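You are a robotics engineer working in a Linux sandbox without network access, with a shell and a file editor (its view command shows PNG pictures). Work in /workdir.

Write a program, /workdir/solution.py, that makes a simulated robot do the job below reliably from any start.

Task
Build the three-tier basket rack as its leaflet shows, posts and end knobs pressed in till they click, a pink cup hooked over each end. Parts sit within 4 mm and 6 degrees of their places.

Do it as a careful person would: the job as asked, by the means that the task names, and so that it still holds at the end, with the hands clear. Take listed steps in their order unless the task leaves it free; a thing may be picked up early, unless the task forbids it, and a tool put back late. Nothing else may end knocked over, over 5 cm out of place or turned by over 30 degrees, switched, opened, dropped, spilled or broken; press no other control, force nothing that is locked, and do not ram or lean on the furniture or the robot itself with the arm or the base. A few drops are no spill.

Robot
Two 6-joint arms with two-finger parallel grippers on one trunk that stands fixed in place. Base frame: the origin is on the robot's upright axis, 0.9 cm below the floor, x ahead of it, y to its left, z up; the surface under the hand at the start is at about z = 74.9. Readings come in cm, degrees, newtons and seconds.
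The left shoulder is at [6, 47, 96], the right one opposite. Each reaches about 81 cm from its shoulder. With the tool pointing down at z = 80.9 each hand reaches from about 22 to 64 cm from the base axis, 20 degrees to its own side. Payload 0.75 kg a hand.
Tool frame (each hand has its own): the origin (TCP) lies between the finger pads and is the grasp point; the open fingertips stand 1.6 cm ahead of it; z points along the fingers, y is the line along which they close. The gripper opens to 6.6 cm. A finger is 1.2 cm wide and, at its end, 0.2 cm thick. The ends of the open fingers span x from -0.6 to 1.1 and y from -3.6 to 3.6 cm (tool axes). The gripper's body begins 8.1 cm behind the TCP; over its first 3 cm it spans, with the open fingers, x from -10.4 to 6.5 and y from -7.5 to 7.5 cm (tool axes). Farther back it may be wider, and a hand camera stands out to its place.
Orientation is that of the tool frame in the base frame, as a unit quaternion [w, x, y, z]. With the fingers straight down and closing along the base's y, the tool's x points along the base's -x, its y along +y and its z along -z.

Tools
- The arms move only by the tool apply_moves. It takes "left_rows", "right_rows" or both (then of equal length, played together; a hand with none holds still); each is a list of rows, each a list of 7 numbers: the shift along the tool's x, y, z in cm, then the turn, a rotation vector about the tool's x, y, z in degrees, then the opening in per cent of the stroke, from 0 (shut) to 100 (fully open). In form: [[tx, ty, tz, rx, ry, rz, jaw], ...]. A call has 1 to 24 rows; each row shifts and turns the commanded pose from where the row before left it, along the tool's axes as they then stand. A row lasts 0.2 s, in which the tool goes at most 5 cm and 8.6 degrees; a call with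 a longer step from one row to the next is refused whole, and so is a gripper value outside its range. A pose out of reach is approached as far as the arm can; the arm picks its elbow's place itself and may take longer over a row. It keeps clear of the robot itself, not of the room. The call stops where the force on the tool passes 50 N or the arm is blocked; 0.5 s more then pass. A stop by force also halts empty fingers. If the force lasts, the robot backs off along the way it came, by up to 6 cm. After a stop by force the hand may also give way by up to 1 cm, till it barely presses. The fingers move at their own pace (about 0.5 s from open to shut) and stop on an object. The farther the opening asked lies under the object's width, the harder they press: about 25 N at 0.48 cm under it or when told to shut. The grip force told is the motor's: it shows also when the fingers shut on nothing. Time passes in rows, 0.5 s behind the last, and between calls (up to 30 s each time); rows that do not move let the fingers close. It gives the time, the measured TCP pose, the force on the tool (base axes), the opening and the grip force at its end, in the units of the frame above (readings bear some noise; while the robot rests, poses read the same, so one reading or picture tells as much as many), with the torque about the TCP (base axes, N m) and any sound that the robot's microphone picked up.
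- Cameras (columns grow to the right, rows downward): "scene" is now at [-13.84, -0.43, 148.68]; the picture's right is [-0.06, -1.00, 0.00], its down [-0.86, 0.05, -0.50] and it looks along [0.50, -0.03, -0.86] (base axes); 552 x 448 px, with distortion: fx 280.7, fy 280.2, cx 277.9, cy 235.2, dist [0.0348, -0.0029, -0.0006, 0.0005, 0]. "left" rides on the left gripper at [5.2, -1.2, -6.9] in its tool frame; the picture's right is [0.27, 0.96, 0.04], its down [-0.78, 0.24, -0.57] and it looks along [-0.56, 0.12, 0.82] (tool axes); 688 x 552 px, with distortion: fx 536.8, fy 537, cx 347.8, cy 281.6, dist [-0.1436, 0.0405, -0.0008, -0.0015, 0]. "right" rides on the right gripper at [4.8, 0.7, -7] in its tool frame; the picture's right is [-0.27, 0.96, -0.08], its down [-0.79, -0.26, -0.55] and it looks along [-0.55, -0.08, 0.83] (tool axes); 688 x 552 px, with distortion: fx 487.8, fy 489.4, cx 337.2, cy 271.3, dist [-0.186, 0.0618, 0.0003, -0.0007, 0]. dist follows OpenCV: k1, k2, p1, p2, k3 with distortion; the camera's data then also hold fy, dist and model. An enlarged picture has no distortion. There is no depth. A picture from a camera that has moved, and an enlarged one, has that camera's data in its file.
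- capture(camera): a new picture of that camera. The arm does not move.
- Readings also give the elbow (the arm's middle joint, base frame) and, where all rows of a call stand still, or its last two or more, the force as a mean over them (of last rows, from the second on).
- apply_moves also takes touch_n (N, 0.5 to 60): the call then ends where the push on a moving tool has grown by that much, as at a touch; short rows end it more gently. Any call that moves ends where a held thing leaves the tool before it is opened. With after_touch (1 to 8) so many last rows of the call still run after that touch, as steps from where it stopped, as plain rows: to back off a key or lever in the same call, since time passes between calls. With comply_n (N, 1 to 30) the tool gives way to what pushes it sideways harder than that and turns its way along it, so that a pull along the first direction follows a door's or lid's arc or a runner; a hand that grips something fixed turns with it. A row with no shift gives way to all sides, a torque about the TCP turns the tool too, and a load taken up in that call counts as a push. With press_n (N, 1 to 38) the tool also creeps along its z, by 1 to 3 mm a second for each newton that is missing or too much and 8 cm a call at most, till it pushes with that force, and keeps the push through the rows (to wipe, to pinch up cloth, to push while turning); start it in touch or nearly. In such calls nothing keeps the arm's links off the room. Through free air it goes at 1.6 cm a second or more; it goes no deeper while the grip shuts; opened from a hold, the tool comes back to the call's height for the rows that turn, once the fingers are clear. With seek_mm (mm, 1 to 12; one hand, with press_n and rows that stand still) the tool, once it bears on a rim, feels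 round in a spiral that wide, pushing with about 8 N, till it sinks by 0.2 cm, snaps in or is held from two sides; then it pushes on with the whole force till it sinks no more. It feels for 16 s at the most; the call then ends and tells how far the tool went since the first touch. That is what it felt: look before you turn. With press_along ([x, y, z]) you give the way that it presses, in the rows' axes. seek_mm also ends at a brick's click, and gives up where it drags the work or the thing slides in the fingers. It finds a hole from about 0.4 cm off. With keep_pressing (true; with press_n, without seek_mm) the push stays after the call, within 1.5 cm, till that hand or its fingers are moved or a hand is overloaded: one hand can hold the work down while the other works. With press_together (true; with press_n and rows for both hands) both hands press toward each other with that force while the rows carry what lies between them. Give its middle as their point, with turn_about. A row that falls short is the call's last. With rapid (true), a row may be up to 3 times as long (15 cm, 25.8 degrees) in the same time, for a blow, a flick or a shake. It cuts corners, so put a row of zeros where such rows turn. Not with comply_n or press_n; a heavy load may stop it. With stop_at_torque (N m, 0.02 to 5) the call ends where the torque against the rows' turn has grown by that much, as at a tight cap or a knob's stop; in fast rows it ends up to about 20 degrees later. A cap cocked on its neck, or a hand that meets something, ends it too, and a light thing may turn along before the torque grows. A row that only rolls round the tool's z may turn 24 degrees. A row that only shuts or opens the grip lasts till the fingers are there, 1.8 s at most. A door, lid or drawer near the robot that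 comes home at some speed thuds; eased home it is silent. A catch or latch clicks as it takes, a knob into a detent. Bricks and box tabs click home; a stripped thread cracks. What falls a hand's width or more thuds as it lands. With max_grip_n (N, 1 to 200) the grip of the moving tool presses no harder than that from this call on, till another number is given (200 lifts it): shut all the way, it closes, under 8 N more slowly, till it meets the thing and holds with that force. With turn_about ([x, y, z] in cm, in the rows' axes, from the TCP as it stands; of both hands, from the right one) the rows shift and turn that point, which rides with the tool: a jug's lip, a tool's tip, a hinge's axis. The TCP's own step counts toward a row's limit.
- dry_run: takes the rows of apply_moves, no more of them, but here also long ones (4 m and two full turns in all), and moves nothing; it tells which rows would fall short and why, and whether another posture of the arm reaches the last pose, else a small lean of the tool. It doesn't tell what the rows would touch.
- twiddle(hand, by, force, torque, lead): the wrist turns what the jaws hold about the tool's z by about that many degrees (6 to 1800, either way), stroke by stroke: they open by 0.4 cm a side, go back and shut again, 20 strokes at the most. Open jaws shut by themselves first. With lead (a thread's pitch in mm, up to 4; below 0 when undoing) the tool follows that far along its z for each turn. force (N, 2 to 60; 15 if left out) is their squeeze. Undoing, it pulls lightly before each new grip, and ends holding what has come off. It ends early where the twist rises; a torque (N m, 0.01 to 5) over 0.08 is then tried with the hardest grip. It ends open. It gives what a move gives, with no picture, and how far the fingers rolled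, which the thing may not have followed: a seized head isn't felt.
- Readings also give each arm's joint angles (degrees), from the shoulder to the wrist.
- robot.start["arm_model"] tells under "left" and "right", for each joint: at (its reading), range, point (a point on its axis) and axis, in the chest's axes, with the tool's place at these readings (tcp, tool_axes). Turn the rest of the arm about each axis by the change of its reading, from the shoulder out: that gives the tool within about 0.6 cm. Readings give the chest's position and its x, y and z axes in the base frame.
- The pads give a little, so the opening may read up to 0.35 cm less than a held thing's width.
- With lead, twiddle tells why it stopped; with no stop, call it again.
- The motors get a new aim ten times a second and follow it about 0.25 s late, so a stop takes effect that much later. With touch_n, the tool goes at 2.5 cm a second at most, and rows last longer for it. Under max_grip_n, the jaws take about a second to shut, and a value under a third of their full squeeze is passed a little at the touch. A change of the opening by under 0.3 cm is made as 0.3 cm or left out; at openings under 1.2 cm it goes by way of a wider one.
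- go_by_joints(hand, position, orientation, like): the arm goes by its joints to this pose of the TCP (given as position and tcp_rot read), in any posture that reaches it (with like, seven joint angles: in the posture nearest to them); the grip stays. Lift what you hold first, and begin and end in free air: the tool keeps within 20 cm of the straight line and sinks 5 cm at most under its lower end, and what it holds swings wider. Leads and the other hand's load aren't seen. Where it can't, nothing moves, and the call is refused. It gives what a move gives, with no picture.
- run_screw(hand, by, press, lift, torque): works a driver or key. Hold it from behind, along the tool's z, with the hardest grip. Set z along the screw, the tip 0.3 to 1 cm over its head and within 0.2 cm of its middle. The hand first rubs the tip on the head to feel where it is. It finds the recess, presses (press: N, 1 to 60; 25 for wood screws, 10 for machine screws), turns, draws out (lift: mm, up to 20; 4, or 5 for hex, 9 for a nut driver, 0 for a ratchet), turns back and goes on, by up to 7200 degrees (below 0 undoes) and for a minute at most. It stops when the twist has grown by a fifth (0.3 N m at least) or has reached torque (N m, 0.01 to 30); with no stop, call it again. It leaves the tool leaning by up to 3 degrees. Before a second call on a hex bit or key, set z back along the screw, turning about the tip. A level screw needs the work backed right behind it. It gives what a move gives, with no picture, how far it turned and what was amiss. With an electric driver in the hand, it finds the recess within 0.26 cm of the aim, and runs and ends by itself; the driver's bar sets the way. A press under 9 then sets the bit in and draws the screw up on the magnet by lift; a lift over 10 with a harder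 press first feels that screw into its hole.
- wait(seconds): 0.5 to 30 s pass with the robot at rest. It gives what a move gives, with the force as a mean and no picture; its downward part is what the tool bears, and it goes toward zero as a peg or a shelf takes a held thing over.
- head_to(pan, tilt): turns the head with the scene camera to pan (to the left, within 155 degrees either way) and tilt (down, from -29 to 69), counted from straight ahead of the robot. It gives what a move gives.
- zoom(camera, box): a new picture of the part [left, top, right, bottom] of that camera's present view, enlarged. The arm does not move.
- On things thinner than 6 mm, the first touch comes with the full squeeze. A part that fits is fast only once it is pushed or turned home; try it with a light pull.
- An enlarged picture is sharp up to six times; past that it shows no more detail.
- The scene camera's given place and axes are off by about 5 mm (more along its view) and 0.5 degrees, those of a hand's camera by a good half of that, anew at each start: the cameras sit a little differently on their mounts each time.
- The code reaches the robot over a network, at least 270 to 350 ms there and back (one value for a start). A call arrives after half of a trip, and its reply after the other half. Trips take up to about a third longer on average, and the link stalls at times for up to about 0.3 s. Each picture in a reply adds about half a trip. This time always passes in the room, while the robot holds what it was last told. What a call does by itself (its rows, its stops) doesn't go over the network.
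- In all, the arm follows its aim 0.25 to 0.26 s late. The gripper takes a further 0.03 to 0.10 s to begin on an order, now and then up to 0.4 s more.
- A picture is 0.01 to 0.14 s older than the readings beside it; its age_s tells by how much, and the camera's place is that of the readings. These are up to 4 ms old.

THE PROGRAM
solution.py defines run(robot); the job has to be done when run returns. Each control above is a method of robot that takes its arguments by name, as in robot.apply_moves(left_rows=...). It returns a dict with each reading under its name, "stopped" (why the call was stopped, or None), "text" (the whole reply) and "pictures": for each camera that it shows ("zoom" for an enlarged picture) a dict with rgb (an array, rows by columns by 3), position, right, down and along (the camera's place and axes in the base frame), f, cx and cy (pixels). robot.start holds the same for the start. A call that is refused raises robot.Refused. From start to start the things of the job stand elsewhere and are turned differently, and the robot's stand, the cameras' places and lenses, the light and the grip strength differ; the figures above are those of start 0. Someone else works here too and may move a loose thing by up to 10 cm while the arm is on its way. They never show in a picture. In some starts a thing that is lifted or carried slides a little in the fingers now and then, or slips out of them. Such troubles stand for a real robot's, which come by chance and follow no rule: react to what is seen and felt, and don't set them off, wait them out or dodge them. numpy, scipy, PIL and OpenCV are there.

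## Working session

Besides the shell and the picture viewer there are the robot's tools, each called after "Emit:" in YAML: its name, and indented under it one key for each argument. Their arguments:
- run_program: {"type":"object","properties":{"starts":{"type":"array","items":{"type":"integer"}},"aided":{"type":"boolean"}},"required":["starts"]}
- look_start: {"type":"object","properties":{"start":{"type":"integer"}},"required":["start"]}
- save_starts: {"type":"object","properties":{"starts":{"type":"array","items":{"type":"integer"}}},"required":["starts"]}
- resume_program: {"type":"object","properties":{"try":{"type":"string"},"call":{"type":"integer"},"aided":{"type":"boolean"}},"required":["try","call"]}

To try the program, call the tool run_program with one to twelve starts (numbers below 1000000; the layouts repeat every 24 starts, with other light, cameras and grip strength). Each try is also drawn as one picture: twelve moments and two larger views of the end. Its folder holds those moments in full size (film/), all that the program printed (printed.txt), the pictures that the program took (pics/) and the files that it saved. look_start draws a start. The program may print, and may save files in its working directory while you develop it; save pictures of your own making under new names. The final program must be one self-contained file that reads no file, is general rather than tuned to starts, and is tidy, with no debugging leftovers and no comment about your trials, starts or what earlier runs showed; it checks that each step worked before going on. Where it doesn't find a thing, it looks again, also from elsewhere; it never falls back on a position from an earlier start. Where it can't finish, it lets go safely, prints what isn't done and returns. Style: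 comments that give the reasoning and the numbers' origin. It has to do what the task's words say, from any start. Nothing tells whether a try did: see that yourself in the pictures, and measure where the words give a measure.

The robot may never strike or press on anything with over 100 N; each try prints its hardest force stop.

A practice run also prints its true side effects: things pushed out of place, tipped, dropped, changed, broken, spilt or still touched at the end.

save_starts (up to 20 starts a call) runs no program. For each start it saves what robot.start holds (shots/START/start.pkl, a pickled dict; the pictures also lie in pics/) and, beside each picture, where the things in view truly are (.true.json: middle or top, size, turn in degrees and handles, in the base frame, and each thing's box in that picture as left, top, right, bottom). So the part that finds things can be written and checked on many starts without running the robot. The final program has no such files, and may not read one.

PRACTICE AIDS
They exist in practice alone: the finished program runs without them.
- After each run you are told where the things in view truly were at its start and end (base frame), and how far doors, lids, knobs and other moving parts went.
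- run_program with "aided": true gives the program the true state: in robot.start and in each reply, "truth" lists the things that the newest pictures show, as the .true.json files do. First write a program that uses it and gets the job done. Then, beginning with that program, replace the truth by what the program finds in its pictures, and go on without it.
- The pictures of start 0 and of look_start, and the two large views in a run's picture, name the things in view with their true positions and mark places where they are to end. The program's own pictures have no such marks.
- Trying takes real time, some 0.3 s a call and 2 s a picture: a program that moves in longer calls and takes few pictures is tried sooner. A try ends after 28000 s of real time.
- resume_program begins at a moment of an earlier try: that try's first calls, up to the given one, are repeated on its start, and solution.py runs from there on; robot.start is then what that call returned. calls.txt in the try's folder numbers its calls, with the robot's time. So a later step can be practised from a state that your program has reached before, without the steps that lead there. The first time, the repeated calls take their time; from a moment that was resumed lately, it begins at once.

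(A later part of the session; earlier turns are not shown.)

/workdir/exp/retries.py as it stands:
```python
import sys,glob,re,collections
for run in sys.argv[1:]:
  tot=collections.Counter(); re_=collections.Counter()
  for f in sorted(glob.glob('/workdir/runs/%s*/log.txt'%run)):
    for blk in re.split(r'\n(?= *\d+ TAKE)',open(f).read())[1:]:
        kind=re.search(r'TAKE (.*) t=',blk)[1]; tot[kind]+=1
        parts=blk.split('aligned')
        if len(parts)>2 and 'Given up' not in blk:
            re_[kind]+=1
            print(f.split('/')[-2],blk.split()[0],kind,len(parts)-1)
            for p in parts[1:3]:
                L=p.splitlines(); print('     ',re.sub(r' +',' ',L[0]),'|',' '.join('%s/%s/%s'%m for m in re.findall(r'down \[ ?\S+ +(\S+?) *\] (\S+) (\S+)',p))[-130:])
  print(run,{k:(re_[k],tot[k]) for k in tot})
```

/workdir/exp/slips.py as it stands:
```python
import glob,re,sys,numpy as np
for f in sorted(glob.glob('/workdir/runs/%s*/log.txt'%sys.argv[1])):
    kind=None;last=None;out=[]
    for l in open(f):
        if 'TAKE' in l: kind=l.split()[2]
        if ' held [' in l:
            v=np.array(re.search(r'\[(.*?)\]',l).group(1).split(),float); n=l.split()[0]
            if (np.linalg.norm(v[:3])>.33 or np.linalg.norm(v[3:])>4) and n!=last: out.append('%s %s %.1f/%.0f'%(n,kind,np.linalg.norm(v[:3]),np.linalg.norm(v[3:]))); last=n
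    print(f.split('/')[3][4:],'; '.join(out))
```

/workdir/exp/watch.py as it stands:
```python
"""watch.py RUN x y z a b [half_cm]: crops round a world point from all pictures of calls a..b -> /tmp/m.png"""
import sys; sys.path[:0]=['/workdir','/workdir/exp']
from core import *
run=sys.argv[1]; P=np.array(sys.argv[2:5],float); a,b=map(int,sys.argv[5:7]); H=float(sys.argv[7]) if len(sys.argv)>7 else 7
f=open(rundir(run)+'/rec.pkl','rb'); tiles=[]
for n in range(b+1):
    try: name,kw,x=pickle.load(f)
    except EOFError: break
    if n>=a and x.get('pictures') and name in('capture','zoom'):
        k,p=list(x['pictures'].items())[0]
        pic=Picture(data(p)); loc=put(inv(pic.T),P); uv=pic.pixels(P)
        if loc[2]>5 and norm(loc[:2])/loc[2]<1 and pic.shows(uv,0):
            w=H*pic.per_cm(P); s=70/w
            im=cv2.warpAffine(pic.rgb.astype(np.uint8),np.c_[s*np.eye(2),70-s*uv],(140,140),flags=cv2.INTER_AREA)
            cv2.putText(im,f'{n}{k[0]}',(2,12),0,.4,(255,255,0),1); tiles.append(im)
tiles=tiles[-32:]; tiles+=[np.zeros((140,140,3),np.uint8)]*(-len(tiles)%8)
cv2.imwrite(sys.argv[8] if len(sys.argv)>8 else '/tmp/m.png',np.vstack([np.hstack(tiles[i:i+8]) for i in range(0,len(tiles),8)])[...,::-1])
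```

```bash
cd /workdir; W=170 exp/lg 027_start41 0 300 'rival|down|cal |rack'
```

```text
 0 TAKE purple t=167.8 right cost 2.45 open 2.3 tilt 24 slant 24 [52.04 -3.12 76.8] -> [27.27 1. 78.07] [29. 50. 68. 27. 53. 14.]
 5 seen [-0.01 0. 0.] [0.01 0.03 -0.04] [(0.79, 24), (0.96, 420)]
 10 at pick [0.03 0. 0.11] [-0.08 -0.12 -0.1] [-16. -9.5 4.5]
 11 shut 0.18 0.28
 12 lifted [-0.04 0.04 2.18] [0.06 0.15 -0.01] [10.8 5.4 -6.3]
 16 held [0.02 -0.13 0.1 -0.17 0.07 -0.14] [(0.83, 15), (0.99, 316)]
 19 aligned 2 [0.17 0.58] 0.14 [0.5 -1. 7.3]
 26 seated False [0.13 0.45 0.67 -6.22 -0.03 -0.5] [(0.88, 60), (0.95, 228)]
 30 studied [26.92 1.27 76.74] 6 -178 0.88 0 [0.95, 0.82, 0.91]
 30 TAKE purple t=226.6 right cost 2.33 open 2.3 tilt 31 slant 24 [26.92 1.27 76.74] -> [28.12 -29.49 78.07] [71. 50. 69. -36. 61. -3.]
 34 seen [-0.01 0.01 0.02] [-0.05 -0.36 0.16] [(0.96, 93), (0.82, 117)]
 38 at pick [-0.07 0.1 0.13] [0.14 -0.05 0.1] [-5.8 -16.6 3.5]
 39 shut 1.01 0.28
 39 Setback: the fingers missed the purple
 48 TAKE purple t=263.6 left cost 2.25 open 2.3 tilt 21 slant 24 [26.91 1.28 76.76] -> [27.27 1. 78.07] [-52. 50. 66. -22. 68. 49.]
 52 seen [0.23 -0.03 0.03] [-0.03 0.07 0.71] [(0.8, 162), (0.93, 350)]
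 57 at pick [-0.05 0.07 -0.06] [0.11 0.15 -0.26] [-3.5 5.9 4.5]
 58 shut 0.18 0.28
 59 lifted [0.04 0.04 1.77] [-0.33 -0.01 -0.04] [7.8 -9.2 -8.5]
 63 held [-0.14 0.03 -0.13 0.1 -0.85 0.3] [(0.93, 18), (0.98, 382)]
 66 aligned 2 [0.43 1.08] -1.07 [2.8 -4.9 15.]
 71 held [-0.2 -0.01 0.05 0.14 -5.13 0.06] [(0.81, 20), (0.93, 363)]
 73 aligned 2 [0.45 1.06] -1.17 [2.6 -4.5 16.]
 78 held [-0.21 -0.03 0.03 0.14 -4.88 0.06] [(0.76, 19), (0.96, 351)]
 81 aligned 3 [0.53 0.98] -0.93 [6.8 -9.4 14.5]
 86 held [-0.16 -0.03 -0.02 -0.13 -4.75 -0.27] [(0.69, 18), (0.93, 319)]
 89 aligned 3 [0.36 0.93] -0.86 [4.8 -11. 14.9]
 94 held [-0.19 -0.03 0.03 -0.07 -4.3 0.12] [(0.73, 19), (0.98, 328)]
 96 aligned 2 [0.25 0.21] 0.77 [-10.2 10.1 5.4]
 106 seated False [-0.05 0.24 0.52 0.09 -0.48 0.86] [(0.77, 121), (0.92, 302)]
 124 calibrated 0.9454 [0.2, 0.2, 0.2, 0.2, 0.2, 0.3, 0.6, 0.4, 0.9, 0.4, 0.3, 0.2, 0.2, 0.2, 0.2, 0.5, 0.3, 0.3, 0.3, 0.2, 0.1, 0.2, 0.4, 0.3, 0.3, 0.4, 0.3, 0.2]
 125 TAKE divider t=410.5 right cost 1.84 open 2.3 tilt 16 slant 16 [47.43 -23.92 76.85] -> [27.19 -1.93 76.49] [33. 31. 102. -14. 33. -50.]
 129 seen [0.01 0.1 0.03] [-0.23 0.02 -0.1] [(1.0, 74), (1.0, 62)]
 133 at pick [-0.01 0.08 0.14] [-0.05 0.12 0.19] [-10.1 -7.1 3.7]
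 134 shut 0.29 0.28
 135 lifted [-0.03 -0.05 1.74] [-0.56 0.06 0.05] [0.2 -0.5 -8.]
 139 held [0. -0.1 0.02 -0.09 0.04 -0.52] [(1.0, 30), (0.88, 90)]
 143 held [0.05 0.01 0.06 -0.21 0.89 0.04] [(1.0, 32), (1.0, 73)]
 147 held [-0. 0.01 0. 0.09 0.01 0.08] [(1.0, 33), (0.98, 80)]
 150 aligned 3 [0.05 3.59] 0.8 [-6.6 -14.6 3.1]
 161 seated True [-0.02 0.04 -0.03 0.16 0.13 -0.06] [(1.0, 77), (0.92, 87)]
 161 TAKE divider t=475.9 right cost 2.07 open 2.3 tilt 17 slant 16 [50.86 -23.62 76.89] -> [27. 4.47 76.51] [33. 37. 92. -13. 38. -52.]
 165 seen [1.11 -0.04 0.11] [0.73 0.01 -0.13] [(0.73, 71), (0.79, 49)]
 171 at pick [-0.04 0.08 0.12] [0.02 -0.28 -0.01] [-5.8 -3.9 2.8]
 172 shut 0.26 0.28
 173 lifted [-0.08 0. 1.87] [-0.11 0.23 0.02] [-0.2 -1.4 -7.6]
 177 held [0. 0.09 -0. 0.16 -0. 0.03] [(0.97, 32)]
 181 held [-0.02 -0.02 -0.07 -0.06 0. 0.11] [(1.0, 30), (0.99, 74)]
 185 held [0. -0. -0. 0.17 -0. -0.09] [(1.0, 30)]
 189 aligned 4 [0.07 3.62] 0.77 [0.9 4.6 3.8]
 200 seated True [0.03 0.03 0.01 -0.07 -0.05 0.14] [(1.0, 70)]
 200 resumed run done
 201 real 384 cpu 42
```

```bash
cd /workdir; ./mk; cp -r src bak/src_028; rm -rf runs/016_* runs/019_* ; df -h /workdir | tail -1
```

```text
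/dev/vda        252G   14G   68G  17% /
```

Emit:
run_program:
  starts: [50,48,62,68,69,53,54,57,60,61,63,88]

```text
start 50: the program ran to its end; ended at 2018 s after 1027 calls; force stops 0; side effects: none; picture: runs/028_start50/film.png
truly, at the start (base frame, cm): purple rack basket middle [60.9, -4.5, 76.8], turned -93.0 degrees; green rack basket middle [69.9, 20.3, 76.4], turned 88.0 degrees; blue rack basket middle [67.9, -30.6, 76.4], turned 85.0 degrees; yellow divider middle [56.2, -24.6, 76.9], turned -95.0 degrees; yellow divider middle [52.4, -24.2, 76.9], turned -95.0 degrees; yellow divider middle [48.6, -23.9, 76.9], turned -95.0 degrees; yellow divider middle [44.8, -23.5, 76.9], turned -95.0 degrees; pink hanging cup middle [41.9, -38.4, 77.1], turned -75.0 degrees; pink hanging cup middle [53.5, -37.8, 77.2], turned -174.0 degrees; long white post middle [49.0, 12.8, 79.7], turned 14.0 degrees; short grey post middle [49.9, 18.2, 78.5], turned 64.0 degrees; white end knob middle [47.4, -12.5, 76.3], turned -54.0 degrees; long white post middle [54.4, 12.0, 79.7], turned 48.0 degrees; short grey post middle [55.3, 17.4, 78.5], turned -6.0 degrees; white end knob middle [47.7, -7.2, 76.3], turned 24.0 degrees; long white post middle [50.7, 23.7, 79.7], turned 138.0 degrees
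truly, at the end (base frame, cm): purple rack basket middle [29.9, 2.0, 75.9], turned -91.0 degrees; green rack basket middle [29.9, 1.9, 87.9], turned 89.0 degrees; blue rack basket middle [29.9, 1.9, 97.3], turned 89.0 degrees; yellow divider middle [29.9, 5.4, 76.6], turned 179.0 degrees; yellow divider middle [29.8, -1.6, 88.3], turned 179.0 degrees; yellow divider middle [29.9, 5.5, 88.3], turned -1.0 degrees; yellow divider middle [29.9, -1.5, 76.6], turned 179.0 degrees; pink hanging cup middle [30.1, 14.8, 96.7], turned -91.0 degrees; pink hanging cup middle [29.8, -11.0, 96.7], turned 89.0 degrees; white end knob middle [37.2, -8.8, 99.7], turned -24.0 degrees; long white post middle [22.4, -8.5, 82.1], turned 8.0 degrees; short grey post middle [22.3, -8.5, 92.6], turned -66.0 degrees; white end knob middle [22.4, -8.6, 99.7], turned -117.0 degrees; white end knob middle [22.7, 12.6, 99.7], turned 19.0 degrees; long white post middle [22.7, 12.7, 82.1], turned -161.0 degrees; short grey post middle [22.7, 12.6, 92.6], turned -72.0 degrees
)]
1026    seated True [-0.    0.01  0.06  0.    0.06 -0.  ] [(1.0, 81)]
1026 The rack is built.
1027 real 3503 cpu 478

start 48: the program ran to its end; ended at 1885 s after 974 calls; force stops 0; side effects: none; picture: runs/028_start48/film.png
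truly, at the start (base frame, cm): purple rack basket middle [53.5, -0.3, 78.2], turned -76.0 degrees; green rack basket middle [59.8, 29.5, 77.8], turned -92.0 degrees; blue rack basket middle [64.6, -26.1, 77.8], turned 93.0 degrees; yellow divider middle [42.4, -21.7, 78.2], turned 95.0 degrees; yellow divider middle [44.4, -21.8, 78.2], turned 95.0 degrees; yellow divider middle [47.9, -23.7, 78.2], turned 98.0 degrees; yellow divider middle [52.6, -20.8, 78.2], turned -85.0 degrees; pink hanging cup middle [41.7, -35.7, 78.5], turned -148.0 degrees; pink hanging cup middle [51.9, -36.6, 78.5], turned -165.0 degrees; long white post middle [42.3, 18.8, 80.7], turned 73.0 degrees; short grey post middle [41.3, 28.7, 79.7], turned 44.0 degrees; white end knob middle [35.9, 11.6, 76.5], turned -158.0 degrees; long white post middle [46.2, 29.2, 80.7], turned -49.0 degrees; short grey post middle [46.7, 24.2, 79.7], turned 114.0 degrees; white end knob middle [41.5, -3.9, 77.7], turned 73.0 degrees; long white post middle [47.2, 19.3, 80.7], turned 102.0 degrees
truly, at the end (base frame, cm): purple rack basket middle [27.5, 0.5, 77.2], turned -88.0 degrees; green rack basket middle [27.5, 0.5, 88.0], turned -88.0 degrees; blue rack basket middle [27.5, 0.5, 96.4], turned 92.0 degrees; yellow divider middle [27.6, -2.6, 88.3], turned 2.0 degrees; yellow divider middle [27.4, 3.6, 77.8], turned -178.0 degrees; yellow divider middle [27.6, -2.6, 77.8], turned 2.0 degrees; yellow divider middle [27.4, 3.6, 88.3], turned -178.0 degrees; pink hanging cup middle [27.0, 12.1, 95.9], turned -88.0 degrees; pink hanging cup middle [27.8, -11.1, 95.9], turned 92.0 degrees; long white post middle [21.3, -9.2, 82.8], turned 25.0 degrees; white end knob middle [33.8, 10.2, 98.6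], turned 66.0 degrees; long white post middle [20.5, 9.7, 82.8], turned -44.0 degrees; white end knob middle [21.2, -9.3, 98.6], turned -117.0 degrees; short grey post middle [21.2, -9.2, 92.2], turned 49.0 degrees; white end knob middle [20.5, 9.7, 98.6], turned -94.0 degrees; short grey post middle [20.5, 9.7, 92.2], turned 9.0 degrees
)]
 973    seated True [-0.   -0.02  0.05 -0.04  0.01  0.  ] [(1.0, 72)]
 973 The rack is built.
 974 real 3115 cpu 413

start 62: the program ran to its end; ended at 2138 s after 1038 calls; force stops 0; side effects: none; picture: runs/028_start62/film.png
truly, at the start (base frame, cm): purple rack basket middle [54.7, 1.7, 77.6], turned -83.0 degrees; green rack basket middle [58.7, 29.2, 77.2], turned 95.0 degrees; blue rack basket middle [64.9, -25.2, 77.2], turned 95.0 degrees; yellow divider middle [41.1, -21.8, 77.7], turned 104.0 degrees; yellow divider middle [44.7, -21.0, 77.7], turned 104.0 degrees; yellow divider middle [48.3, -20.1, 77.7], turned -76.0 degrees; yellow divider middle [51.9, -19.2, 77.7], turned 104.0 degrees; pink hanging cup middle [44.8, -37.0, 78.0], turned -7.0 degrees; pink hanging cup middle [52.1, -34.7, 78.0], turned -178.0 degrees; long white post middle [45.3, 26.9, 80.4], turned 42.0 degrees; short grey post middle [47.3, 16.4, 79.3], turned -176.0 degrees; white end knob middle [36.1, 9.8, 76.4], turned 101.0 degrees; long white post middle [41.1, 20.6, 80.4], turned 42.0 degrees; short grey post middle [46.3, 21.6, 79.3], turned 99.0 degrees; white end knob middle [40.6, -3.8, 77.1], turned 116.0 degrees; long white post middle [44.3, 32.1, 80.4], turned 21.0 degrees
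truly, at the end (base frame, cm): purple rack basket middle [27.6, -4.6, 76.6], turned -87.0 degrees; green rack basket middle [27.5, -4.6, 88.4], turned 93.0 degrees; blue rack basket middle [27.5, -4.6, 97.4], turned 93.0 degrees; yellow divider middle [27.8, -8.0, 77.4], turned 3.0 degrees; yellow divider middle [27.3, -1.3, 77.4], turned 3.0 degrees; yellow divider middle [27.4, -1.2, 88.7], turned -177.0 degrees; yellow divider middle [27.8, -8.0, 88.7], turned 3.0 degrees; pink hanging cup middle [26.8, 8.0, 96.9], turned -87.0 degrees; pink hanging cup middle [28.3, -17.1, 96.9], turned 93.0 degrees; long white post middle [19.8, 5.2, 82.7], turned 74.0 degrees; short grey post middle [19.8, 5.2, 92.9], turned 141.0 degrees; white end knob middle [34.1, 6.1, 99.8], turned 22.0 degrees; short grey post middle [20.9, -15.3, 92.9], turned -52.0 degrees; white end knob middle [35.3, -14.4, 99.8], turned 42.0 degrees; white end knob middle [20.9, -15.3, 99.8], turned 78.0 degrees; long white post middle [21.0, -15.3, 82.7], turned 135.0 degrees
)]
1037    seated True [ 0.01  0.02  0.06  0.08 -0.   -0.  ] [(1.0, 78)]
1037 The rack is built.
1038 real 3669 cpu 594

start 68: the program ran to its end; ended at 1923 s after 962 calls; force stops 0; side effects: none; picture: runs/028_start68/film.png
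truly, at the start (base frame, cm): purple rack basket middle [53.3, -3.6, 77.7], turned -92.0 degrees; green rack basket middle [65.4, -36.4, 77.3], turned 114.0 degrees; blue rack basket middle [60.9, 20.8, 77.3], turned -96.0 degrees; yellow divider middle [40.4, -23.2, 77.8], turned 91.0 degrees; yellow divider middle [45.6, -22.9, 77.8], turned 90.0 degrees; yellow divider middle [47.3, -23.1, 77.8], turned 91.0 degrees; yellow divider middle [50.7, -23.0, 77.8], turned -89.0 degrees; pink hanging cup middle [41.6, -37.5, 78.0], turned -12.0 degrees; pink hanging cup middle [49.1, -37.0, 78.0], turned 173.0 degrees; long white post middle [48.0, 19.9, 80.3], turned 31.0 degrees; short grey post middle [47.1, 15.0, 79.2], turned 89.0 degrees; white end knob middle [29.4, 14.7, 75.6], turned -3.0 degrees; long white post middle [43.1, 20.8, 80.3], turned -151.0 degrees; short grey post middle [42.2, 15.9, 79.2], turned 97.0 degrees; white end knob middle [40.6, -6.6, 77.2], turned 0.0 degrees; long white post middle [49.8, 29.6, 80.3], turned -52.0 degrees
truly, at the end (base frame, cm): purple rack basket middle [27.4, 2.2, 76.7], turned -89.0 degrees; green rack basket middle [27.4, 2.2, 87.6], turned 91.0 degrees; blue rack basket middle [27.4, 2.2, 96.0], turned -89.0 degrees; yellow divider middle [27.4, 5.3, 77.4], turned -179.0 degrees; yellow divider middle [27.5, -1.0, 77.4], turned 1.0 degrees; yellow divider middle [27.3, 5.4, 87.9], turned -179.0 degrees; yellow divider middle [27.5, -0.9, 87.9], turned -179.0 degrees; pink hanging cup middle [27.2, 13.9, 95.5], turned -89.0 degrees; pink hanging cup middle [27.6, -9.4, 95.5], turned 91.0 degrees; white end knob middle [20.6, 11.6, 98.2], turned -62.0 degrees; white end knob middle [20.9, -7.4, 98.2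], turned 72.0 degrees; long white post middle [21.0, -7.5, 82.4], turned -136.0 degrees; short grey post middle [20.9, -7.4, 91.8], turned 14.0 degrees; white end knob middle [34.3, -7.2, 98.2], turned -48.0 degrees; long white post middle [20.6, 11.6, 82.4], turned -119.0 degrees; short grey post middle [20.5, 11.6, 91.8], turned 141.0 degrees
)]
 961    seated True [-0.    0.01  0.04  0.01 -0.05  0.  ] [(1.0, 74)]
 961 The rack is built.
 962 real 3527 cpu 542

start 69: the program ran to its end; ended at 1822 s after 921 calls; force stops 0; side effects: none; picture: runs/028_start69/film.png
truly, at the start (base frame, cm): purple rack basket middle [54.8, -6.6, 77.4], turned -95.0 degrees; green rack basket middle [69.9, -38.2, 77.0], turned -61.0 degrees; blue rack basket middle [58.4, 19.6, 77.0], turned -75.0 degrees; yellow divider middle [42.5, -27.9, 77.5], turned 96.0 degrees; yellow divider middle [45.0, -28.7, 77.5], turned 95.0 degrees; yellow divider middle [48.6, -28.4, 77.5], turned 95.0 degrees; yellow divider middle [50.8, -28.4, 77.5], turned 95.0 degrees; pink hanging cup middle [44.2, -43.4, 77.8], turned -167.0 degrees; pink hanging cup middle [52.2, -42.2, 77.8], turned -157.0 degrees; long white post middle [48.7, 8.7, 80.1], turned -87.0 degrees; short grey post middle [43.9, 7.0, 79.0], turned -161.0 degrees; white end knob middle [43.0, -16.9, 76.9], turned 109.0 degrees; long white post middle [42.2, 11.8, 80.1], turned 69.0 degrees; short grey post middle [45.2, 18.3, 79.0], turned 22.0 degrees; white end knob middle [42.0, -12.0, 76.9], turned 128.0 degrees; long white post middle [43.5, 23.2, 80.1], turned 136.0 degrees
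truly, at the end (base frame, cm): purple rack basket middle [26.8, -0.5, 76.5], turned -88.0 degrees; green rack basket middle [26.8, -0.5, 87.7], turned 92.0 degrees; blue rack basket middle [26.8, -0.5, 96.4], turned -88.0 degrees; yellow divider middle [26.9, -3.7, 77.2], turned 2.0 degrees; yellow divider middle [26.8, 2.7, 88.0], turned -178.0 degrees; yellow divider middle [27.0, -3.7, 88.0], turned 2.0 degrees; yellow divider middle [26.8, 2.7, 77.2], turned -178.0 degrees; pink hanging cup middle [26.3, 11.5, 95.8], turned -88.0 degrees; pink hanging cup middle [27.1, -12.5, 95.8], turned 92.0 degrees; short grey post middle [19.6, 9.1, 92.0], turned 60.0 degrees; white end knob middle [34.0, -10.1, 98.6], turned 137.0 degrees; long white post middle [20.2, -10.5, 82.3], turned 30.0 degrees; short grey post middle [20.2, -10.6, 92.0], turned 2.0 degrees; white end knob middle [20.2, -10.5, 98.6], turned 158.0 degrees; long white post middle [19.7, 9.1, 82.3], turned 159.0 degrees; white end knob middle [33.4, 9.5, 98.6], turned -58.0 degrees
)]
 920    seated True [-0.01  0.    0.03 -0.03 -0.01  0.  ] [(1.0, 76)]
 920 The rack is built.
 921 real 3492 cpu 532

start 53: the program ran to its end; ended at 2171 s after 1046 calls; force stops 0; side effects: none; picture: runs/028_start53/film.png
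truly, at the start (base frame, cm): purple rack basket middle [57.9, -3.4, 77.9], turned -95.0 degrees; green rack basket middle [65.3, 21.0, 77.5], turned -88.0 degrees; blue rack basket middle [73.6, -34.7, 77.5], turned 178.0 degrees; yellow divider middle [43.8, -23.9, 78.0], turned -88.0 degrees; yellow divider middle [47.4, -23.8, 78.0], turned 92.0 degrees; yellow divider middle [50.9, -23.7, 78.0], turned 92.0 degrees; yellow divider middle [54.5, -23.6, 78.0], turned -88.0 degrees; pink hanging cup middle [44.8, -38.6, 78.2], turned -165.0 degrees; pink hanging cup middle [54.8, -36.2, 78.2], turned 16.0 degrees; long white post middle [52.2, 17.8, 80.6], turned -166.0 degrees; short grey post middle [47.0, 35.3, 76.4], turned 119.0 degrees; white end knob middle [35.3, 17.6, 75.7], turned -59.0 degrees; long white post middle [47.1, 17.7, 80.6], turned -80.0 degrees; short grey post middle [47.2, 12.5, 79.5], turned 59.0 degrees; white end knob middle [44.9, -5.8, 77.4], turned 48.0 degrees; long white post middle [47.0, 22.8, 80.6], turned 92.0 degrees
truly, at the end (base frame, cm): purple rack basket middle [29.0, 2.6, 76.9], turned -89.0 degrees; green rack basket middle [29.0, 2.6, 88.2], turned -89.0 degrees; blue rack basket middle [28.9, 2.6, 96.9], turned -89.0 degrees; yellow divider middle [29.1, -0.7, 77.6], turned -179.0 degrees; yellow divider middle [29.0, 5.9, 77.6], turned -179.0 degrees; yellow divider middle [28.9, 5.9, 88.5], turned -179.0 degrees; yellow divider middle [29.0, -0.6, 88.5], turned -179.0 degrees; pink hanging cup middle [28.8, 14.7, 96.4], turned -89.0 degrees; pink hanging cup middle [29.1, -9.5, 96.4], turned 91.0 degrees; short grey post middle [21.9, 12.4, 92.6], turned -133.0 degrees; white end knob middle [35.7, 12.6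, 99.2], turned -159.0 degrees; long white post middle [21.9, 12.4, 82.8], turned -99.0 degrees; white end knob middle [22.2, -7.4, 99.2], turned 138.0 degrees; long white post middle [22.3, -7.4, 82.8], turned 43.0 degrees; short grey post middle [22.2, -7.4, 92.6], turned -5.0 degrees; white end knob middle [21.9, 12.4, 99.2], turned 119.0 degrees
)]
1045    seated True [-0.01 -0.01  0.05 -0.   -0.04 -0.  ] [(1.0, 76)]
1045 The rack is built.
1046 real 3443 cpu 472

start 54: the program ran to its end; ended at 2178 s after 1027 calls; force stops 0; side effects: none; picture: runs/028_start54/film.png
truly, at the start (base frame, cm): purple rack basket middle [53.6, 4.1, 77.3], turned -87.0 degrees; green rack basket middle [70.1, -21.2, 76.9], turned -115.0 degrees; blue rack basket middle [57.7, 31.4, 76.9], turned -82.0 degrees; yellow divider middle [41.6, -19.1, 77.4], turned -84.0 degrees; yellow divider middle [45.0, -18.8, 77.4], turned -85.0 degrees; yellow divider middle [49.9, -18.2, 77.4], turned 96.0 degrees; yellow divider middle [52.0, -18.1, 77.4], turned 96.0 degrees; pink hanging cup middle [45.1, -31.9, 77.7], turned -175.0 degrees; pink hanging cup middle [53.9, -31.9, 77.7], turned 173.0 degrees; long white post middle [42.5, 19.4, 79.9], turned 136.0 degrees; short grey post middle [46.8, 25.0, 78.9], turned 107.0 degrees; white end knob middle [31.8, 19.9, 75.2], turned 62.0 degrees; long white post middle [41.1, 29.3, 79.9], turned 78.0 degrees; short grey post middle [41.8, 24.3, 78.9], turned -154.0 degrees; white end knob middle [41.3, -1.7, 76.8], turned 109.0 degrees; long white post middle [40.4, 34.3, 79.9], turned 172.0 degrees
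truly, at the end (base frame, cm): purple rack basket middle [27.6, 0.5, 76.3], turned -87.0 degrees; green rack basket middle [27.6, 0.4, 87.4], turned -87.0 degrees; blue rack basket middle [27.6, 0.5, 95.9], turned -87.0 degrees; yellow divider middle [27.8, -2.7, 87.7], turned -177.0 degrees; yellow divider middle [27.5, 3.7, 77.0], turned -177.0 degrees; yellow divider middle [27.8, -2.7, 77.0], turned 3.0 degrees; yellow divider middle [27.4, 3.6, 87.7], turned 3.0 degrees; pink hanging cup middle [27.0, 12.3, 95.4], turned -87.0 degrees; pink hanging cup middle [28.1, -11.4, 95.4], turned 93.0 degrees; short grey post middle [20.3, 9.7, 91.7], turned 66.0 degrees; white end knob middle [20.3, 9.8, 98.2], turned 102.0 degrees; long white post middle [20.3, 9.8, 82.1], turned 109.0 degrees; white end knob middle [34.9, -8.8, 98.2], turned 10.0 degrees; white end knob middle [33.8, 10.5, 98.2], turned 127.0 degrees; long white post middle [21.4, -9.6, 82.1], turned -136.0 degrees; short grey post middle [21.4, -9.6, 91.7], turned -179.0 degrees
)]
1026    seated True [ 0.   -0.01  0.03  0.03  0.06 -0.  ] [(1.0, 76)]
1026 The rack is built.
1027 real 3716 cpu 603

start 57: the program ran to its end; ended at 1926 s after 1000 calls; force stops 0; side effects: none; picture: runs/028_start57/film.png
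truly, at the start (base frame, cm): purple rack basket middle [53.7, -2.8, 76.9], turned -91.0 degrees; green rack basket middle [64.9, -40.5, 76.5], turned -85.0 degrees; blue rack basket middle [63.0, 22.3, 76.5], turned 86.0 degrees; yellow divider middle [46.9, -17.7, 77.0], turned -21.0 degrees; yellow divider middle [44.5, -19.6, 77.0], turned -19.0 degrees; yellow divider middle [44.2, -24.8, 77.0], turned -21.0 degrees; yellow divider middle [42.9, -28.4, 77.0], turned 159.0 degrees; pink hanging cup middle [39.6, -37.8, 77.3], turned -174.0 degrees; pink hanging cup middle [47.8, -37.4, 77.3], turned 8.0 degrees; long white post middle [40.8, 16.4, 79.7], turned 94.0 degrees; short grey post middle [46.2, 15.1, 78.6], turned -93.0 degrees; white end knob middle [40.6, -10.5, 76.4], turned 8.0 degrees; long white post middle [42.1, 21.7, 79.7], turned -144.0 degrees; short grey post middle [47.5, 20.5, 78.6], turned -103.0 degrees; white end knob middle [40.7, -5.2, 76.4], turned 139.0 degrees; long white post middle [48.7, 25.8, 79.7], turned -73.0 degrees
truly, at the end (base frame, cm): purple rack basket middle [27.6, 1.8, 75.9], turned -91.0 degrees; green rack basket middle [27.6, 1.8, 88.0], turned -91.0 degrees; blue rack basket middle [27.5, 1.9, 97.3], turned 89.0 degrees; yellow divider middle [27.5, -1.6, 88.3], turned -1.0 degrees; yellow divider middle [27.6, -1.6, 76.6], turned -1.0 degrees; yellow divider middle [27.6, 5.3, 88.3], turned 179.0 degrees; yellow divider middle [27.6, 5.4, 76.6], turned -1.0 degrees; pink hanging cup middle [27.8, 14.8, 96.7], turned -91.0 degrees; pink hanging cup middle [27.1, -11.1, 96.7], turned 89.0 degrees; long white post middle [20.4, 12.6, 82.1], turned 154.0 degrees; white end knob middle [19.9, -8.6, 99.7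], turned 171.0 degrees; long white post middle [20.0, -8.6, 82.1], turned 146.0 degrees; short grey post middle [19.9, -8.6, 92.6], turned -148.0 degrees; white end knob middle [34.7, -8.9, 99.7], turned 117.0 degrees; short grey post middle [20.4, 12.6, 92.6], turned 4.0 degrees; white end knob middle [20.4, 12.6, 99.7], turned -107.0 degrees
)]
 999    seated True [ 0.01  0.    0.05 -0.04  0.05  0.  ] [(1.0, 80)]
 999 The rack is built.
1000 real 3571 cpu 547

start 60: the program ran to its end; ended at 2026 s after 1019 calls; force stops 0; side effects: none; picture: runs/028_start60/film.png
truly, at the start (base frame, cm): purple rack basket middle [56.3, -1.1, 77.6], turned -85.0 degrees; green rack basket middle [59.7, 27.8, 77.2], turned 100.0 degrees; blue rack basket middle [72.1, -31.7, 77.2], turned 70.0 degrees; yellow divider middle [47.4, -27.6, 77.7], turned -178.0 degrees; yellow divider middle [47.3, -23.9, 77.7], turned -178.0 degrees; yellow divider middle [47.1, -20.2, 77.7], turned 2.0 degrees; yellow divider middle [47.0, -16.4, 77.7], turned 2.0 degrees; pink hanging cup middle [46.0, -37.6, 78.0], turned -171.0 degrees; pink hanging cup middle [55.9, -35.5, 78.0], turned -174.0 degrees; long white post middle [46.5, 31.8, 80.4], turned 175.0 degrees; short grey post middle [41.5, 15.5, 79.3], turned 8.0 degrees; white end knob middle [30.2, 16.3, 75.4], turned 122.0 degrees; long white post middle [41.3, 20.9, 80.4], turned -144.0 degrees; short grey post middle [41.2, 26.3, 79.3], turned 67.0 degrees; white end knob middle [43.1, 0.3, 77.1], turned 112.0 degrees; long white post middle [41.1, 31.7, 80.4], turned -135.0 degrees
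truly, at the end (base frame, cm): purple rack basket middle [28.4, 1.5, 76.6], turned -87.0 degrees; green rack basket middle [28.4, 1.5, 88.5], turned 93.0 degrees; blue rack basket middle [28.4, 1.4, 97.6], turned 93.0 degrees; yellow divider middle [28.6, -1.9, 77.4], turned -177.0 degrees; yellow divider middle [28.3, 5.0, 77.4], turned 3.0 degrees; yellow divider middle [28.3, 4.9, 88.8], turned 3.0 degrees; yellow divider middle [28.6, -2.0, 88.8], turned 3.0 degrees; pink hanging cup middle [29.2, -11.2, 97.1], turned 93.0 degrees; pink hanging cup middle [27.7, 14.1, 97.1], turned -87.0 degrees; short grey post middle [20.6, 11.5, 93.1], turned -123.0 degrees; white end knob middle [35.1, 12.2, 100.0], turned -41.0 degrees; long white post middle [21.7, -9.2, 82.8], turned -175.0 degrees; white end knob middle [20.6, 11.4, 100.0], turned -167.0 degrees; long white post middle [20.7, 11.5, 82.8], turned -146.0 degrees; white end knob middle [21.7, -9.3, 100.0], turned 161.0 degrees; short grey post middle [21.7, -9.3, 93.1], turned 10.0 degrees
)]
1018    seated True [ 0.01  0.02  0.06  0.07 -0.04 -0.  ] [(1.0, 79)]
1018 The rack is built.
1019 real 3326 cpu 451

start 61: the program ran to its end; ended at 2123 s after 1090 calls; force stops 0; side effects: none; picture: runs/028_start61/film.png
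truly, at the start (base frame, cm): purple rack basket middle [53.3, -12.3, 78.0], turned -76.0 degrees; green rack basket middle [61.0, 15.4, 77.6], turned 91.0 degrees; blue rack basket middle [64.5, -42.9, 77.6], turned -92.0 degrees; yellow divider middle [39.3, -33.6, 78.1], turned 90.0 degrees; yellow divider middle [42.6, -33.6, 78.1], turned 90.0 degrees; yellow divider middle [46.0, -33.6, 78.1], turned 90.0 degrees; yellow divider middle [49.3, -33.6, 78.1], turned 90.0 degrees; pink hanging cup middle [40.0, -49.7, 78.3], turned -166.0 degrees; pink hanging cup middle [46.7, -47.8, 78.3], turned -177.0 degrees; long white post middle [48.6, 12.1, 80.5], turned 49.0 degrees; short grey post middle [49.4, 7.4, 79.5], turned 69.0 degrees; white end knob middle [31.1, 2.0, 75.9], turned -95.0 degrees; long white post middle [43.9, 11.3, 80.5], turned 162.0 degrees; short grey post middle [44.7, 6.6, 79.5], turned -3.0 degrees; white end knob middle [41.1, -14.8, 77.5], turned -131.0 degrees; long white post middle [43.1, 16.1, 80.5], turned -124.0 degrees
truly, at the end (base frame, cm): purple rack basket middle [27.1, 1.9, 77.0], turned 91.0 degrees; green rack basket middle [27.1, 1.9, 87.6], turned 91.0 degrees; blue rack basket middle [27.1, 1.9, 95.7], turned -89.0 degrees; yellow divider middle [27.2, -1.1, 77.7], turned 1.0 degrees; yellow divider middle [27.1, 4.9, 77.7], turned -179.0 degrees; yellow divider middle [27.1, 5.0, 87.9], turned -179.0 degrees; yellow divider middle [27.2, -1.1, 87.9], turned 1.0 degrees; pink hanging cup middle [26.9, 13.2, 95.2], turned -89.0 degrees; pink hanging cup middle [27.3, -9.4, 95.2], turned 91.0 degrees; short grey post middle [20.7, -7.5, 91.7], turned 44.0 degrees; white end knob middle [33.5, 11.3, 97.9],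 turned -161.0 degrees; short grey post middle [20.5, 11.1, 91.7], turned -27.0 degrees; white end knob middle [33.7, -7.3, 97.9], turned -160.0 degrees; long white post middle [20.8, -7.5, 82.5], turned -107.0 degrees; white end knob middle [20.7, -7.4, 97.9], turned -166.0 degrees; long white post middle [20.5, 11.1, 82.5], turned -24.0 degrees
)]
1089    seated True [ 0.    0.02  0.05  0.03  0.01 -0.  ] [(1.0, 70)]
1089 The rack is built.
1090 real 3701 cpu 588

start 63: the program ran to its end; ended at 1836 s after 981 calls; force stops 0; side effects: none; picture: runs/028_start63/film.png
truly, at the start (base frame, cm): purple rack basket middle [56.0, -6.8, 78.1], turned -106.0 degrees; green rack basket middle [63.3, 20.0, 77.7], turned 99.0 degrees; blue rack basket middle [73.4, -38.3, 77.6], turned 176.0 degrees; yellow divider middle [42.3, -25.3, 78.2], turned -90.0 degrees; yellow divider middle [47.2, -25.3, 78.2], turned 91.0 degrees; yellow divider middle [49.0, -25.3, 78.2], turned 90.0 degrees; yellow divider middle [50.9, -25.7, 78.2], turned 88.0 degrees; pink hanging cup middle [44.6, -38.4, 78.4], turned -26.0 degrees; pink hanging cup middle [52.6, -39.2, 78.4], turned -9.0 degrees; long white post middle [45.3, 13.8, 80.6], turned -90.0 degrees; short grey post middle [50.1, 13.9, 79.6], turned -144.0 degrees; white end knob middle [35.1, 13.4, 76.0], turned -134.0 degrees; long white post middle [50.0, 28.3, 80.6], turned -95.0 degrees; short grey post middle [45.2, 23.5, 79.6], turned 93.0 degrees; white end knob middle [42.7, -7.5, 77.6], turned -129.0 degrees; long white post middle [50.0, 18.7, 80.6], turned -19.0 degrees
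truly, at the end (base frame, cm): purple rack basket middle [28.6, 2.3, 77.1], turned -90.0 degrees; green rack basket middle [28.6, 2.3, 87.7], turned 90.0 degrees; blue rack basket middle [28.6, 2.3, 95.9], turned -90.0 degrees; yellow divider middle [28.6, 5.3, 88.0], turned 0.0 degrees; yellow divider middle [28.5, 5.3, 77.8], turned -180.0 degrees; yellow divider middle [28.6, -0.7, 88.0], turned 0.0 degrees; yellow divider middle [28.5, -0.8, 77.8], turned 0.0 degrees; pink hanging cup middle [28.6, -9.1, 95.4], turned 90.0 degrees; pink hanging cup middle [28.6, 13.6, 95.4], turned -90.0 degrees; white end knob middle [35.1, 11.6, 98.0], turned 171.0 degrees; long white post middle [22.1, -7.0, 82.6], turned -163.0 degrees; short grey post middle [22.1, 11.6, 91.8], turned 87.0 degrees; white end knob middle [22.1, -7.0, 98.0], turned -17.0 degrees; long white post middle [22.1, 11.6, 82.6], turned -48.0 degrees; white end knob middle [35.1, -7.0, 98.0], turned 42.0 degrees; short grey post middle [22.1, -7.0, 91.8], turned -143.0 degrees
)]
 980    seated True [ 0.01  0.02  0.05  0.04 -0.01 -0.  ] [(1.0, 70)]
 980 The rack is built.
 981 real 3200 cpu 439

start 88: the program ran to its end; ended at 2135 s after 1036 calls; force stops 0; side effects: none; picture: runs/028_start88/film.png
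truly, at the start (base frame, cm): purple rack basket middle [55.3, 1.2, 76.4], turned -84.0 degrees; green rack basket middle [73.9, -29.2, 76.0], turned -122.0 degrees; blue rack basket middle [62.6, 29.2, 76.0], turned -83.0 degrees; yellow divider middle [47.8, -15.5, 76.5], turned 12.0 degrees; yellow divider middle [48.5, -19.0, 76.5], turned 12.0 degrees; yellow divider middle [49.2, -22.5, 76.5], turned 12.0 degrees; yellow divider middle [50.0, -26.1, 76.5], turned -168.0 degrees; pink hanging cup middle [47.3, -33.6, 76.7], turned -177.0 degrees; pink hanging cup middle [55.5, -35.8, 76.7], turned 169.0 degrees; long white post middle [48.7, 22.6, 79.1], turned 29.0 degrees; short grey post middle [43.9, 38.4, 75.1], turned 83.0 degrees; white end knob middle [33.1, 8.6, 74.3], turned -108.0 degrees; long white post middle [43.5, 22.7, 79.1], turned 98.0 degrees; short grey post middle [43.6, 27.9, 78.0], turned 117.0 degrees; white end knob middle [44.3, -3.2, 75.9], turned -141.0 degrees; long white post middle [43.4, 17.5, 79.1], turned 171.0 degrees
truly, at the end (base frame, cm): purple rack basket middle [28.9, 1.8, 75.4], turned -87.0 degrees; green rack basket middle [28.9, 1.8, 86.9], turned -87.0 degrees; blue rack basket middle [28.9, 1.8, 95.7], turned -87.0 degrees; yellow divider middle [28.7, 5.1, 87.2], turned 3.0 degrees; yellow divider middle [28.7, 5.1, 76.1], turned 4.0 degrees; yellow divider middle [29.1, -1.5, 76.1], turned 4.0 degrees; yellow divider middle [29.2, -1.4, 87.2], turned -177.0 degrees; pink hanging cup middle [28.2, 14.1, 95.1], turned -87.0 degrees; pink hanging cup middle [29.7, -10.4, 95.1], turned 93.0 degrees; short grey post middle [21.3, 11.4, 91.3], turned -161.0 degrees; white end knob middle [35.3, 12.2, 98.0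], turned 48.0 degrees; long white post middle [22.6, -8.6, 81.4], turned 62.0 degrees; white end knob middle [36.5, -7.8, 98.0], turned -2.0 degrees; short grey post middle [22.5, -8.6, 91.3], turned 19.0 degrees; white end knob middle [21.3, 11.4, 98.0], turned -152.0 degrees; long white post middle [21.3, 11.4, 81.4], turned 89.0 degrees
)]
1035    seated True [ 0.01  0.01  0.06  0.03 -0.04  0.  ] [(1.0, 76)]
1035 The rack is built.
1036 real 3486 cpu 463
```

```bash
cd /workdir; grep -h "" /dev/null; grep "Setback\|REFUSED\|HEARD\|SHORT\|lost" runs/028*/log.txt | sed 's/runs.028_start//; s/.log.txt//' | cut -c1-150; python3 exp/retries.py 028 | cut -c1-170; python3 exp/slips.py 028 | cut -c1-170 | head -40
```

```text
54: 756    lost knob [24.74 33.6  75.38]
54: 756 Setback: the knob is not where it was thought to be
61: 773    lost knob [25.87 33.27 76.32]
61: 773 Setback: the knob is not where it was thought to be
62: 184 Setback: the left arm was stopped: stopped in row 5 (left hand): the held thing left the tool; the commanded pose is now the measured one
62: 184    lost purple [53.93  0.99 89.84]
68: 160    lost purple [53.32 -3.5  77.45]
68: 160 Setback: the purple is not where it was thought to be
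88: 206 Setback: the fingers do not get round the short post
028_start48 288 long post 2
       4 [0.18 1.34] 1.08 [ 6. -8.6 1.9] | 1.3/-0.22/5.5
       2 [0.03 1.72] 0.32 [ 1.1 -1.5 5.7] | 1.37/-0.1/0.0 0.72/0.11/-0.7 0.24/0.02/0.6
028_start60 241 divider 2
       4 [0.09 3.88] 0.59 [ -9.2 -22. 1.3] | 3.72/-0.49/2.0 3.61/-0.46/6.1
       2 [0.03 4.31] 0.12 [2.9 4.6 5.9] | 3.64/0.22/-0.8 3.17/0.3/-1.9 2.13/0.46/-2.8 0.87/0.3/-1.7 0.49/0.38/-1.7 0.28/-0.03/-0.9 0.21/0.02/4.0
028_start61 408 long post 2
       2 [0.05 1.43] 1.17 [-8.9 16.6 1.3] | 1.31/-0.07/1.3 1.3/-0.02/6.1
       4 [0.09 1.58] 1.16 [-8.8 18.4 0.3] | 1.18/0.19/-1.8 0.85/0.07/-1.0 0.22/-0.29/2.1
028_start61 929 knob 4
       2 [0.01 1.66] 1.94 [ 5.2 17. 3.9] | 1.46/0.42/0.5 1.45/-0.16/0.8 1.44/-0.88/6.4
       1 [0.08 1.63] 0.62 [ -4.6 -19.1 -5.7] | 1.44/-0.68/2.7 1.44/-0.98/10.2
028_start63 374 long post 3
       2 [0.05 1.52] 0.88 [ 2.9 -7.2 3.8] | 1.25/-0.27/-2.4 1.22/-0.69/4.3
       1 [0.06 1.86] 0.36 [ 0.1 -1.3 4.1] | 1.33/0.08/0.2 1.15/-0.19/4.8
028 {'knob': (1, 83), 'purple': (0, 14), 'divider': (1, 48), 'long post': (3, 48), 'green': (0, 12), 'short post': (0, 51), 'blue': (0, 12), 'cup': (0, 36)}
start48 98 knob 0.5/5
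start50 161 purple 0.4/1
start53 500 green 0.4/1
start54 105 knob 0.3/8; 132 knob 0.5/1; 271 divider 0.4/1; 790 knob 1.5/9; 912 knob 0.1/5; 955 cup 0.8/1; 983 cup 0.5/0
start57 250 divider 0.8/5; 952 cup 0.6/1
start60 118 knob 1.4/1; 668 short 0.4/0; 828 knob 0.3/2
start61 179 purple 0.3/1; 858 knob 0.1/5; 901 knob 0.2/7; 904 knob 1.6/2; 946 knob 0.1/7; 958 knob 0.1/4; 977 knob 0.5/2; 1015 cup 1.5/0
start62 100 knob 0.4/4; 154 knob 1.7/11; 456 long 1.5/1; 570 divider 0.5/0
start63 125 knob 0.4/3; 192 divider 0.3/1; 830 knob 0.3/1
start68 121 knob 1.5/1; 145 knob 0.2/12; 184 purple 0.5/1; 803 knob 0.1/4; 806 knob 1.6/1; 848 knob 0.4/1
start69 874 cup 1.5/0
start88 99 knob 0.1/4; 128 knob 0.6/5; 188 knob 0.5/3; 259 purple 0.6/2; 338 divider 0.4/1; 514 green 0.4/1; 581 divider 0.4/2; 920 knob 0.3/1; 963 cup 1.4/1; 991 cup 0.7
```

View /workdir/runs/028_start61/film.png

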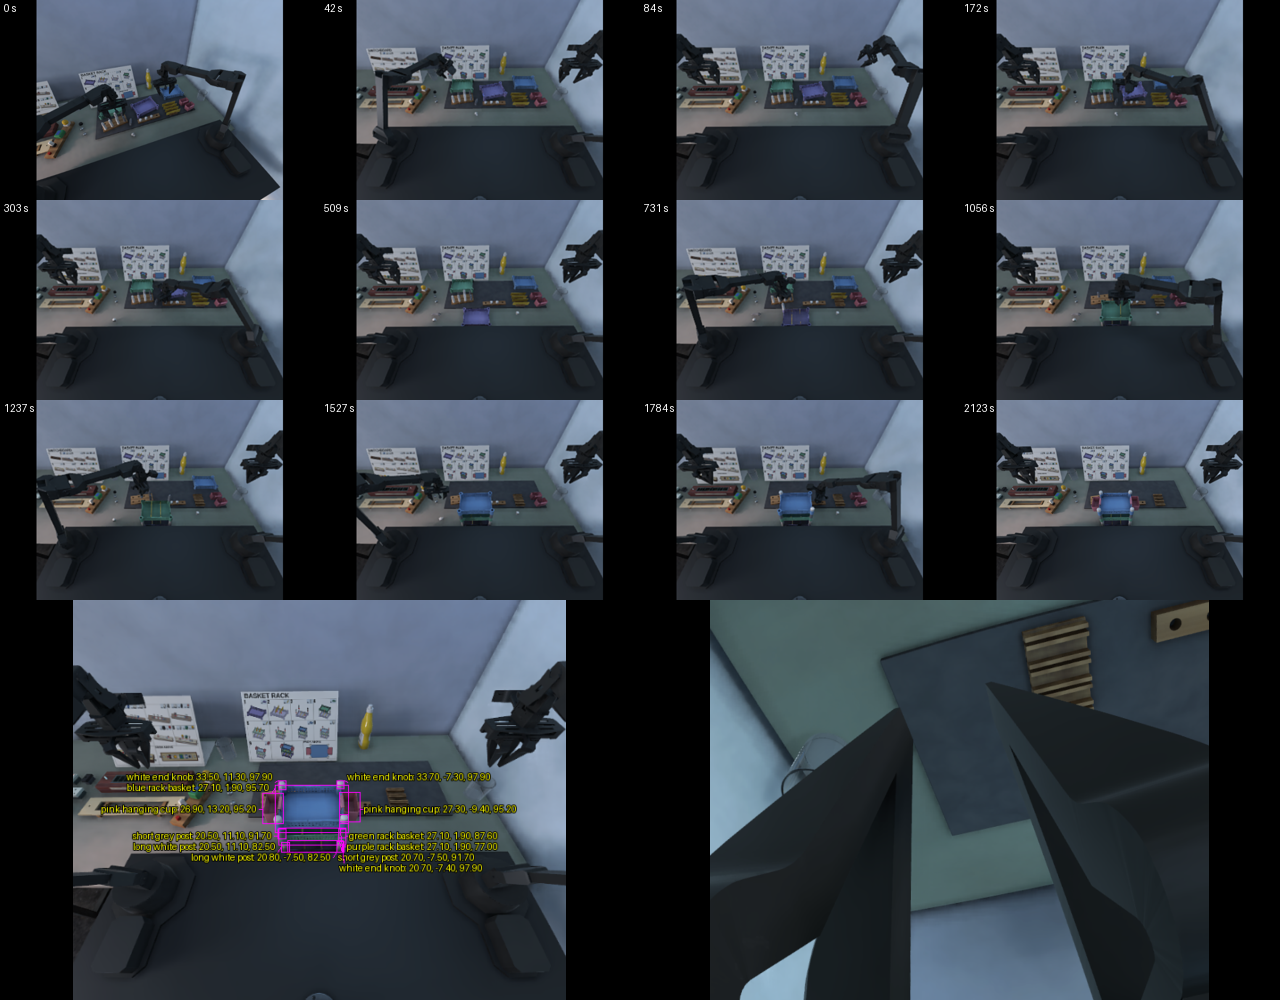

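```bash
cd /workdir && W=160 exp/lg 028_start54 85 145 'rival|rack|lifted|at pick'; W=160 exp/lg 028_start54 752 795 'rival|rack|down|lifted'; echo; W=160 exp/lg 028_start61 765 790 'rival|rack|down|lifted'; python3 exp/watch.py 028_start54 24.7 33.6 75.4 100 770
```

```text
 89 studied [47.83 20. 78.92] 0 156 0.95 0 [1.0, 0.95, 0.99]
 89 site [27.98 1. 78.65] brink [18.11 0. 83.5] gap 1.4297433499038057
 89 TAKE knob t=268.0 left cost 3.10 open 3.2 tilt 27 slant 0 [32.18 19.8 75.29] -> [24.69 33.59 75.32] [-54. 41. 92. 15. 70. -5.]
 94 seen [-0.06 0.08 -0.01] [-7.79 -5.82 7.71] [(0.96, 105), (0.96, 82)]
 100 shut 2.26 2.42
 105 held [0.13 0.12 -0.27 7.55 1.32 0.94] [(0.95, 91), (0.58, 74)]
 108 aligned 2 [0.08 0.39] -0.05 [0.4 -0.3 5.7]
 109 down [0.23 0.07] -0.0 3.8 0
 110 down [0.18 -0.08] -0.19 14.9 0
 116 seated False [-0.06 0.13 -0.1 -5.29 -2.66 2.45] [(0.86, 112), (0.72, 82)]
 116 TAKE knob t=340.4 left cost 0.35 open 4.4 tilt 8 slant 0 [40.82 3.1 76.84] -> [30.38 33.66 75.36] [-52. 48. 68. 0. 56. -0.]
 120 seen [-0.08 -0.01 0.11] [0.07 -0.01 -0.75] [(1.0, 85), (0.97, 34)]
 127 shut 2.15 2.42
 132 held [0.03 -0.1 -0.53 0.1 1.03 0.08] [(0.6, 51), (0.98, 58)]
 135 aligned 2 [0.24 0.36] 0.1 [-6.3 3.8 4.7]
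 136 down [0.12 0.1] -0.06 2.0 0
 137 down [0.15 0.05] -0.36 16.9 0
 143 seated False [0.01 0.05 -0.01 8.93 -5.32 -1.37] [(0.71, 85), (0.7, 84)]
 752 seated True [-0. -0.03 0.01 0.15 -0.54 0.1] [(0.95, 111), (0.85, 285)]
 752 TAKE knob t=1614.9 left cost 1.18 open 3.2 tilt 27 slant 0 [24.74 33.6 75.38] -> [34.28 10.64 97.85] [-41. 26. 125. 7. 55. -0.]
 756 seen [-0.73 -0.49 -0.97] [-0.75 5.96 -1.] [(0.02, 81), (0.13, 108)]
 756 lost knob [24.74 33.6 75.38]
 756 Setback: the knob is not where it was thought to be
 766 ? knob 1.0 [30.93 26.96 75.35] 94
 771 studied [30.98 27. 75.27] 95 -110 0.96 0 [1.0, 0.93, 1.0]
 771 TAKE knob t=1674.8 left cost 1.39 open 3.7 tilt 24 slant 0 [30.98 27. 75.27] -> [20.84 9.85 97.85] [-51. 29. 116. 22. 53. -136.]
 775 seen [-0. -0.01 0.07] [0.06 -0.05 -0.23] [(0.98, 100), (0.86, 14)]
 780 at pick [0.06 -0. 0.07] [0.04 0.2 0.03] [2.5 -3.5 5.1]
 781 shut 2.18 2.42
 787 held [0.02 0.05 0.03 0.95 0.25 0.02] [(1.0, 65), (0.53, 38)]
 790 held [0.02 0.02 0.02 -0.26 0.49 -0.03] [(0.96, 71), (0.39, 41)]
 790 held [0.02 0.03 0.03 -0.18 1.13 -1.89] [(0.94, 64), (0.35, 41)]
 790 held [-0.03 -0.07 1.52 -8.46 3.31 -1.12] [(0.94, 61), (0.38, 32)]
 793 aligned 3 [0.07 1.58] 0.19 [-1.3 4.2 3.9]

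 768 seated True [0.03 -0.04 -0.03 -0.17 -0.46 0.21] [(0.99, 103), (0.92, 279)]
 768 TAKE knob t=1453.9 left cost 0.15 open 4.3 tilt 8 slant 0 [25.87 33.27 76.32] -> [33.36 11.33 97.38] [-35. 13. 137. 1. 37. 3.]
 773 seen [0.41 -1.01 0.28] [5.56 -22.66 -3.] [(0.18, 90), (0.4, 50)]
 773 lost knob [25.87 33.27 76.32]
 773 Setback: the knob is not where it was thought to be
 785 ? knob 0.88 [43.94 36.18 75.87] 165
 789 studied [43.61 36.11 76.] 152 54 0.62 3.6 [0.75, 0.48, 0.66]
 789 ? knob 0.83 [27.2 28.97 75.81] 164
```

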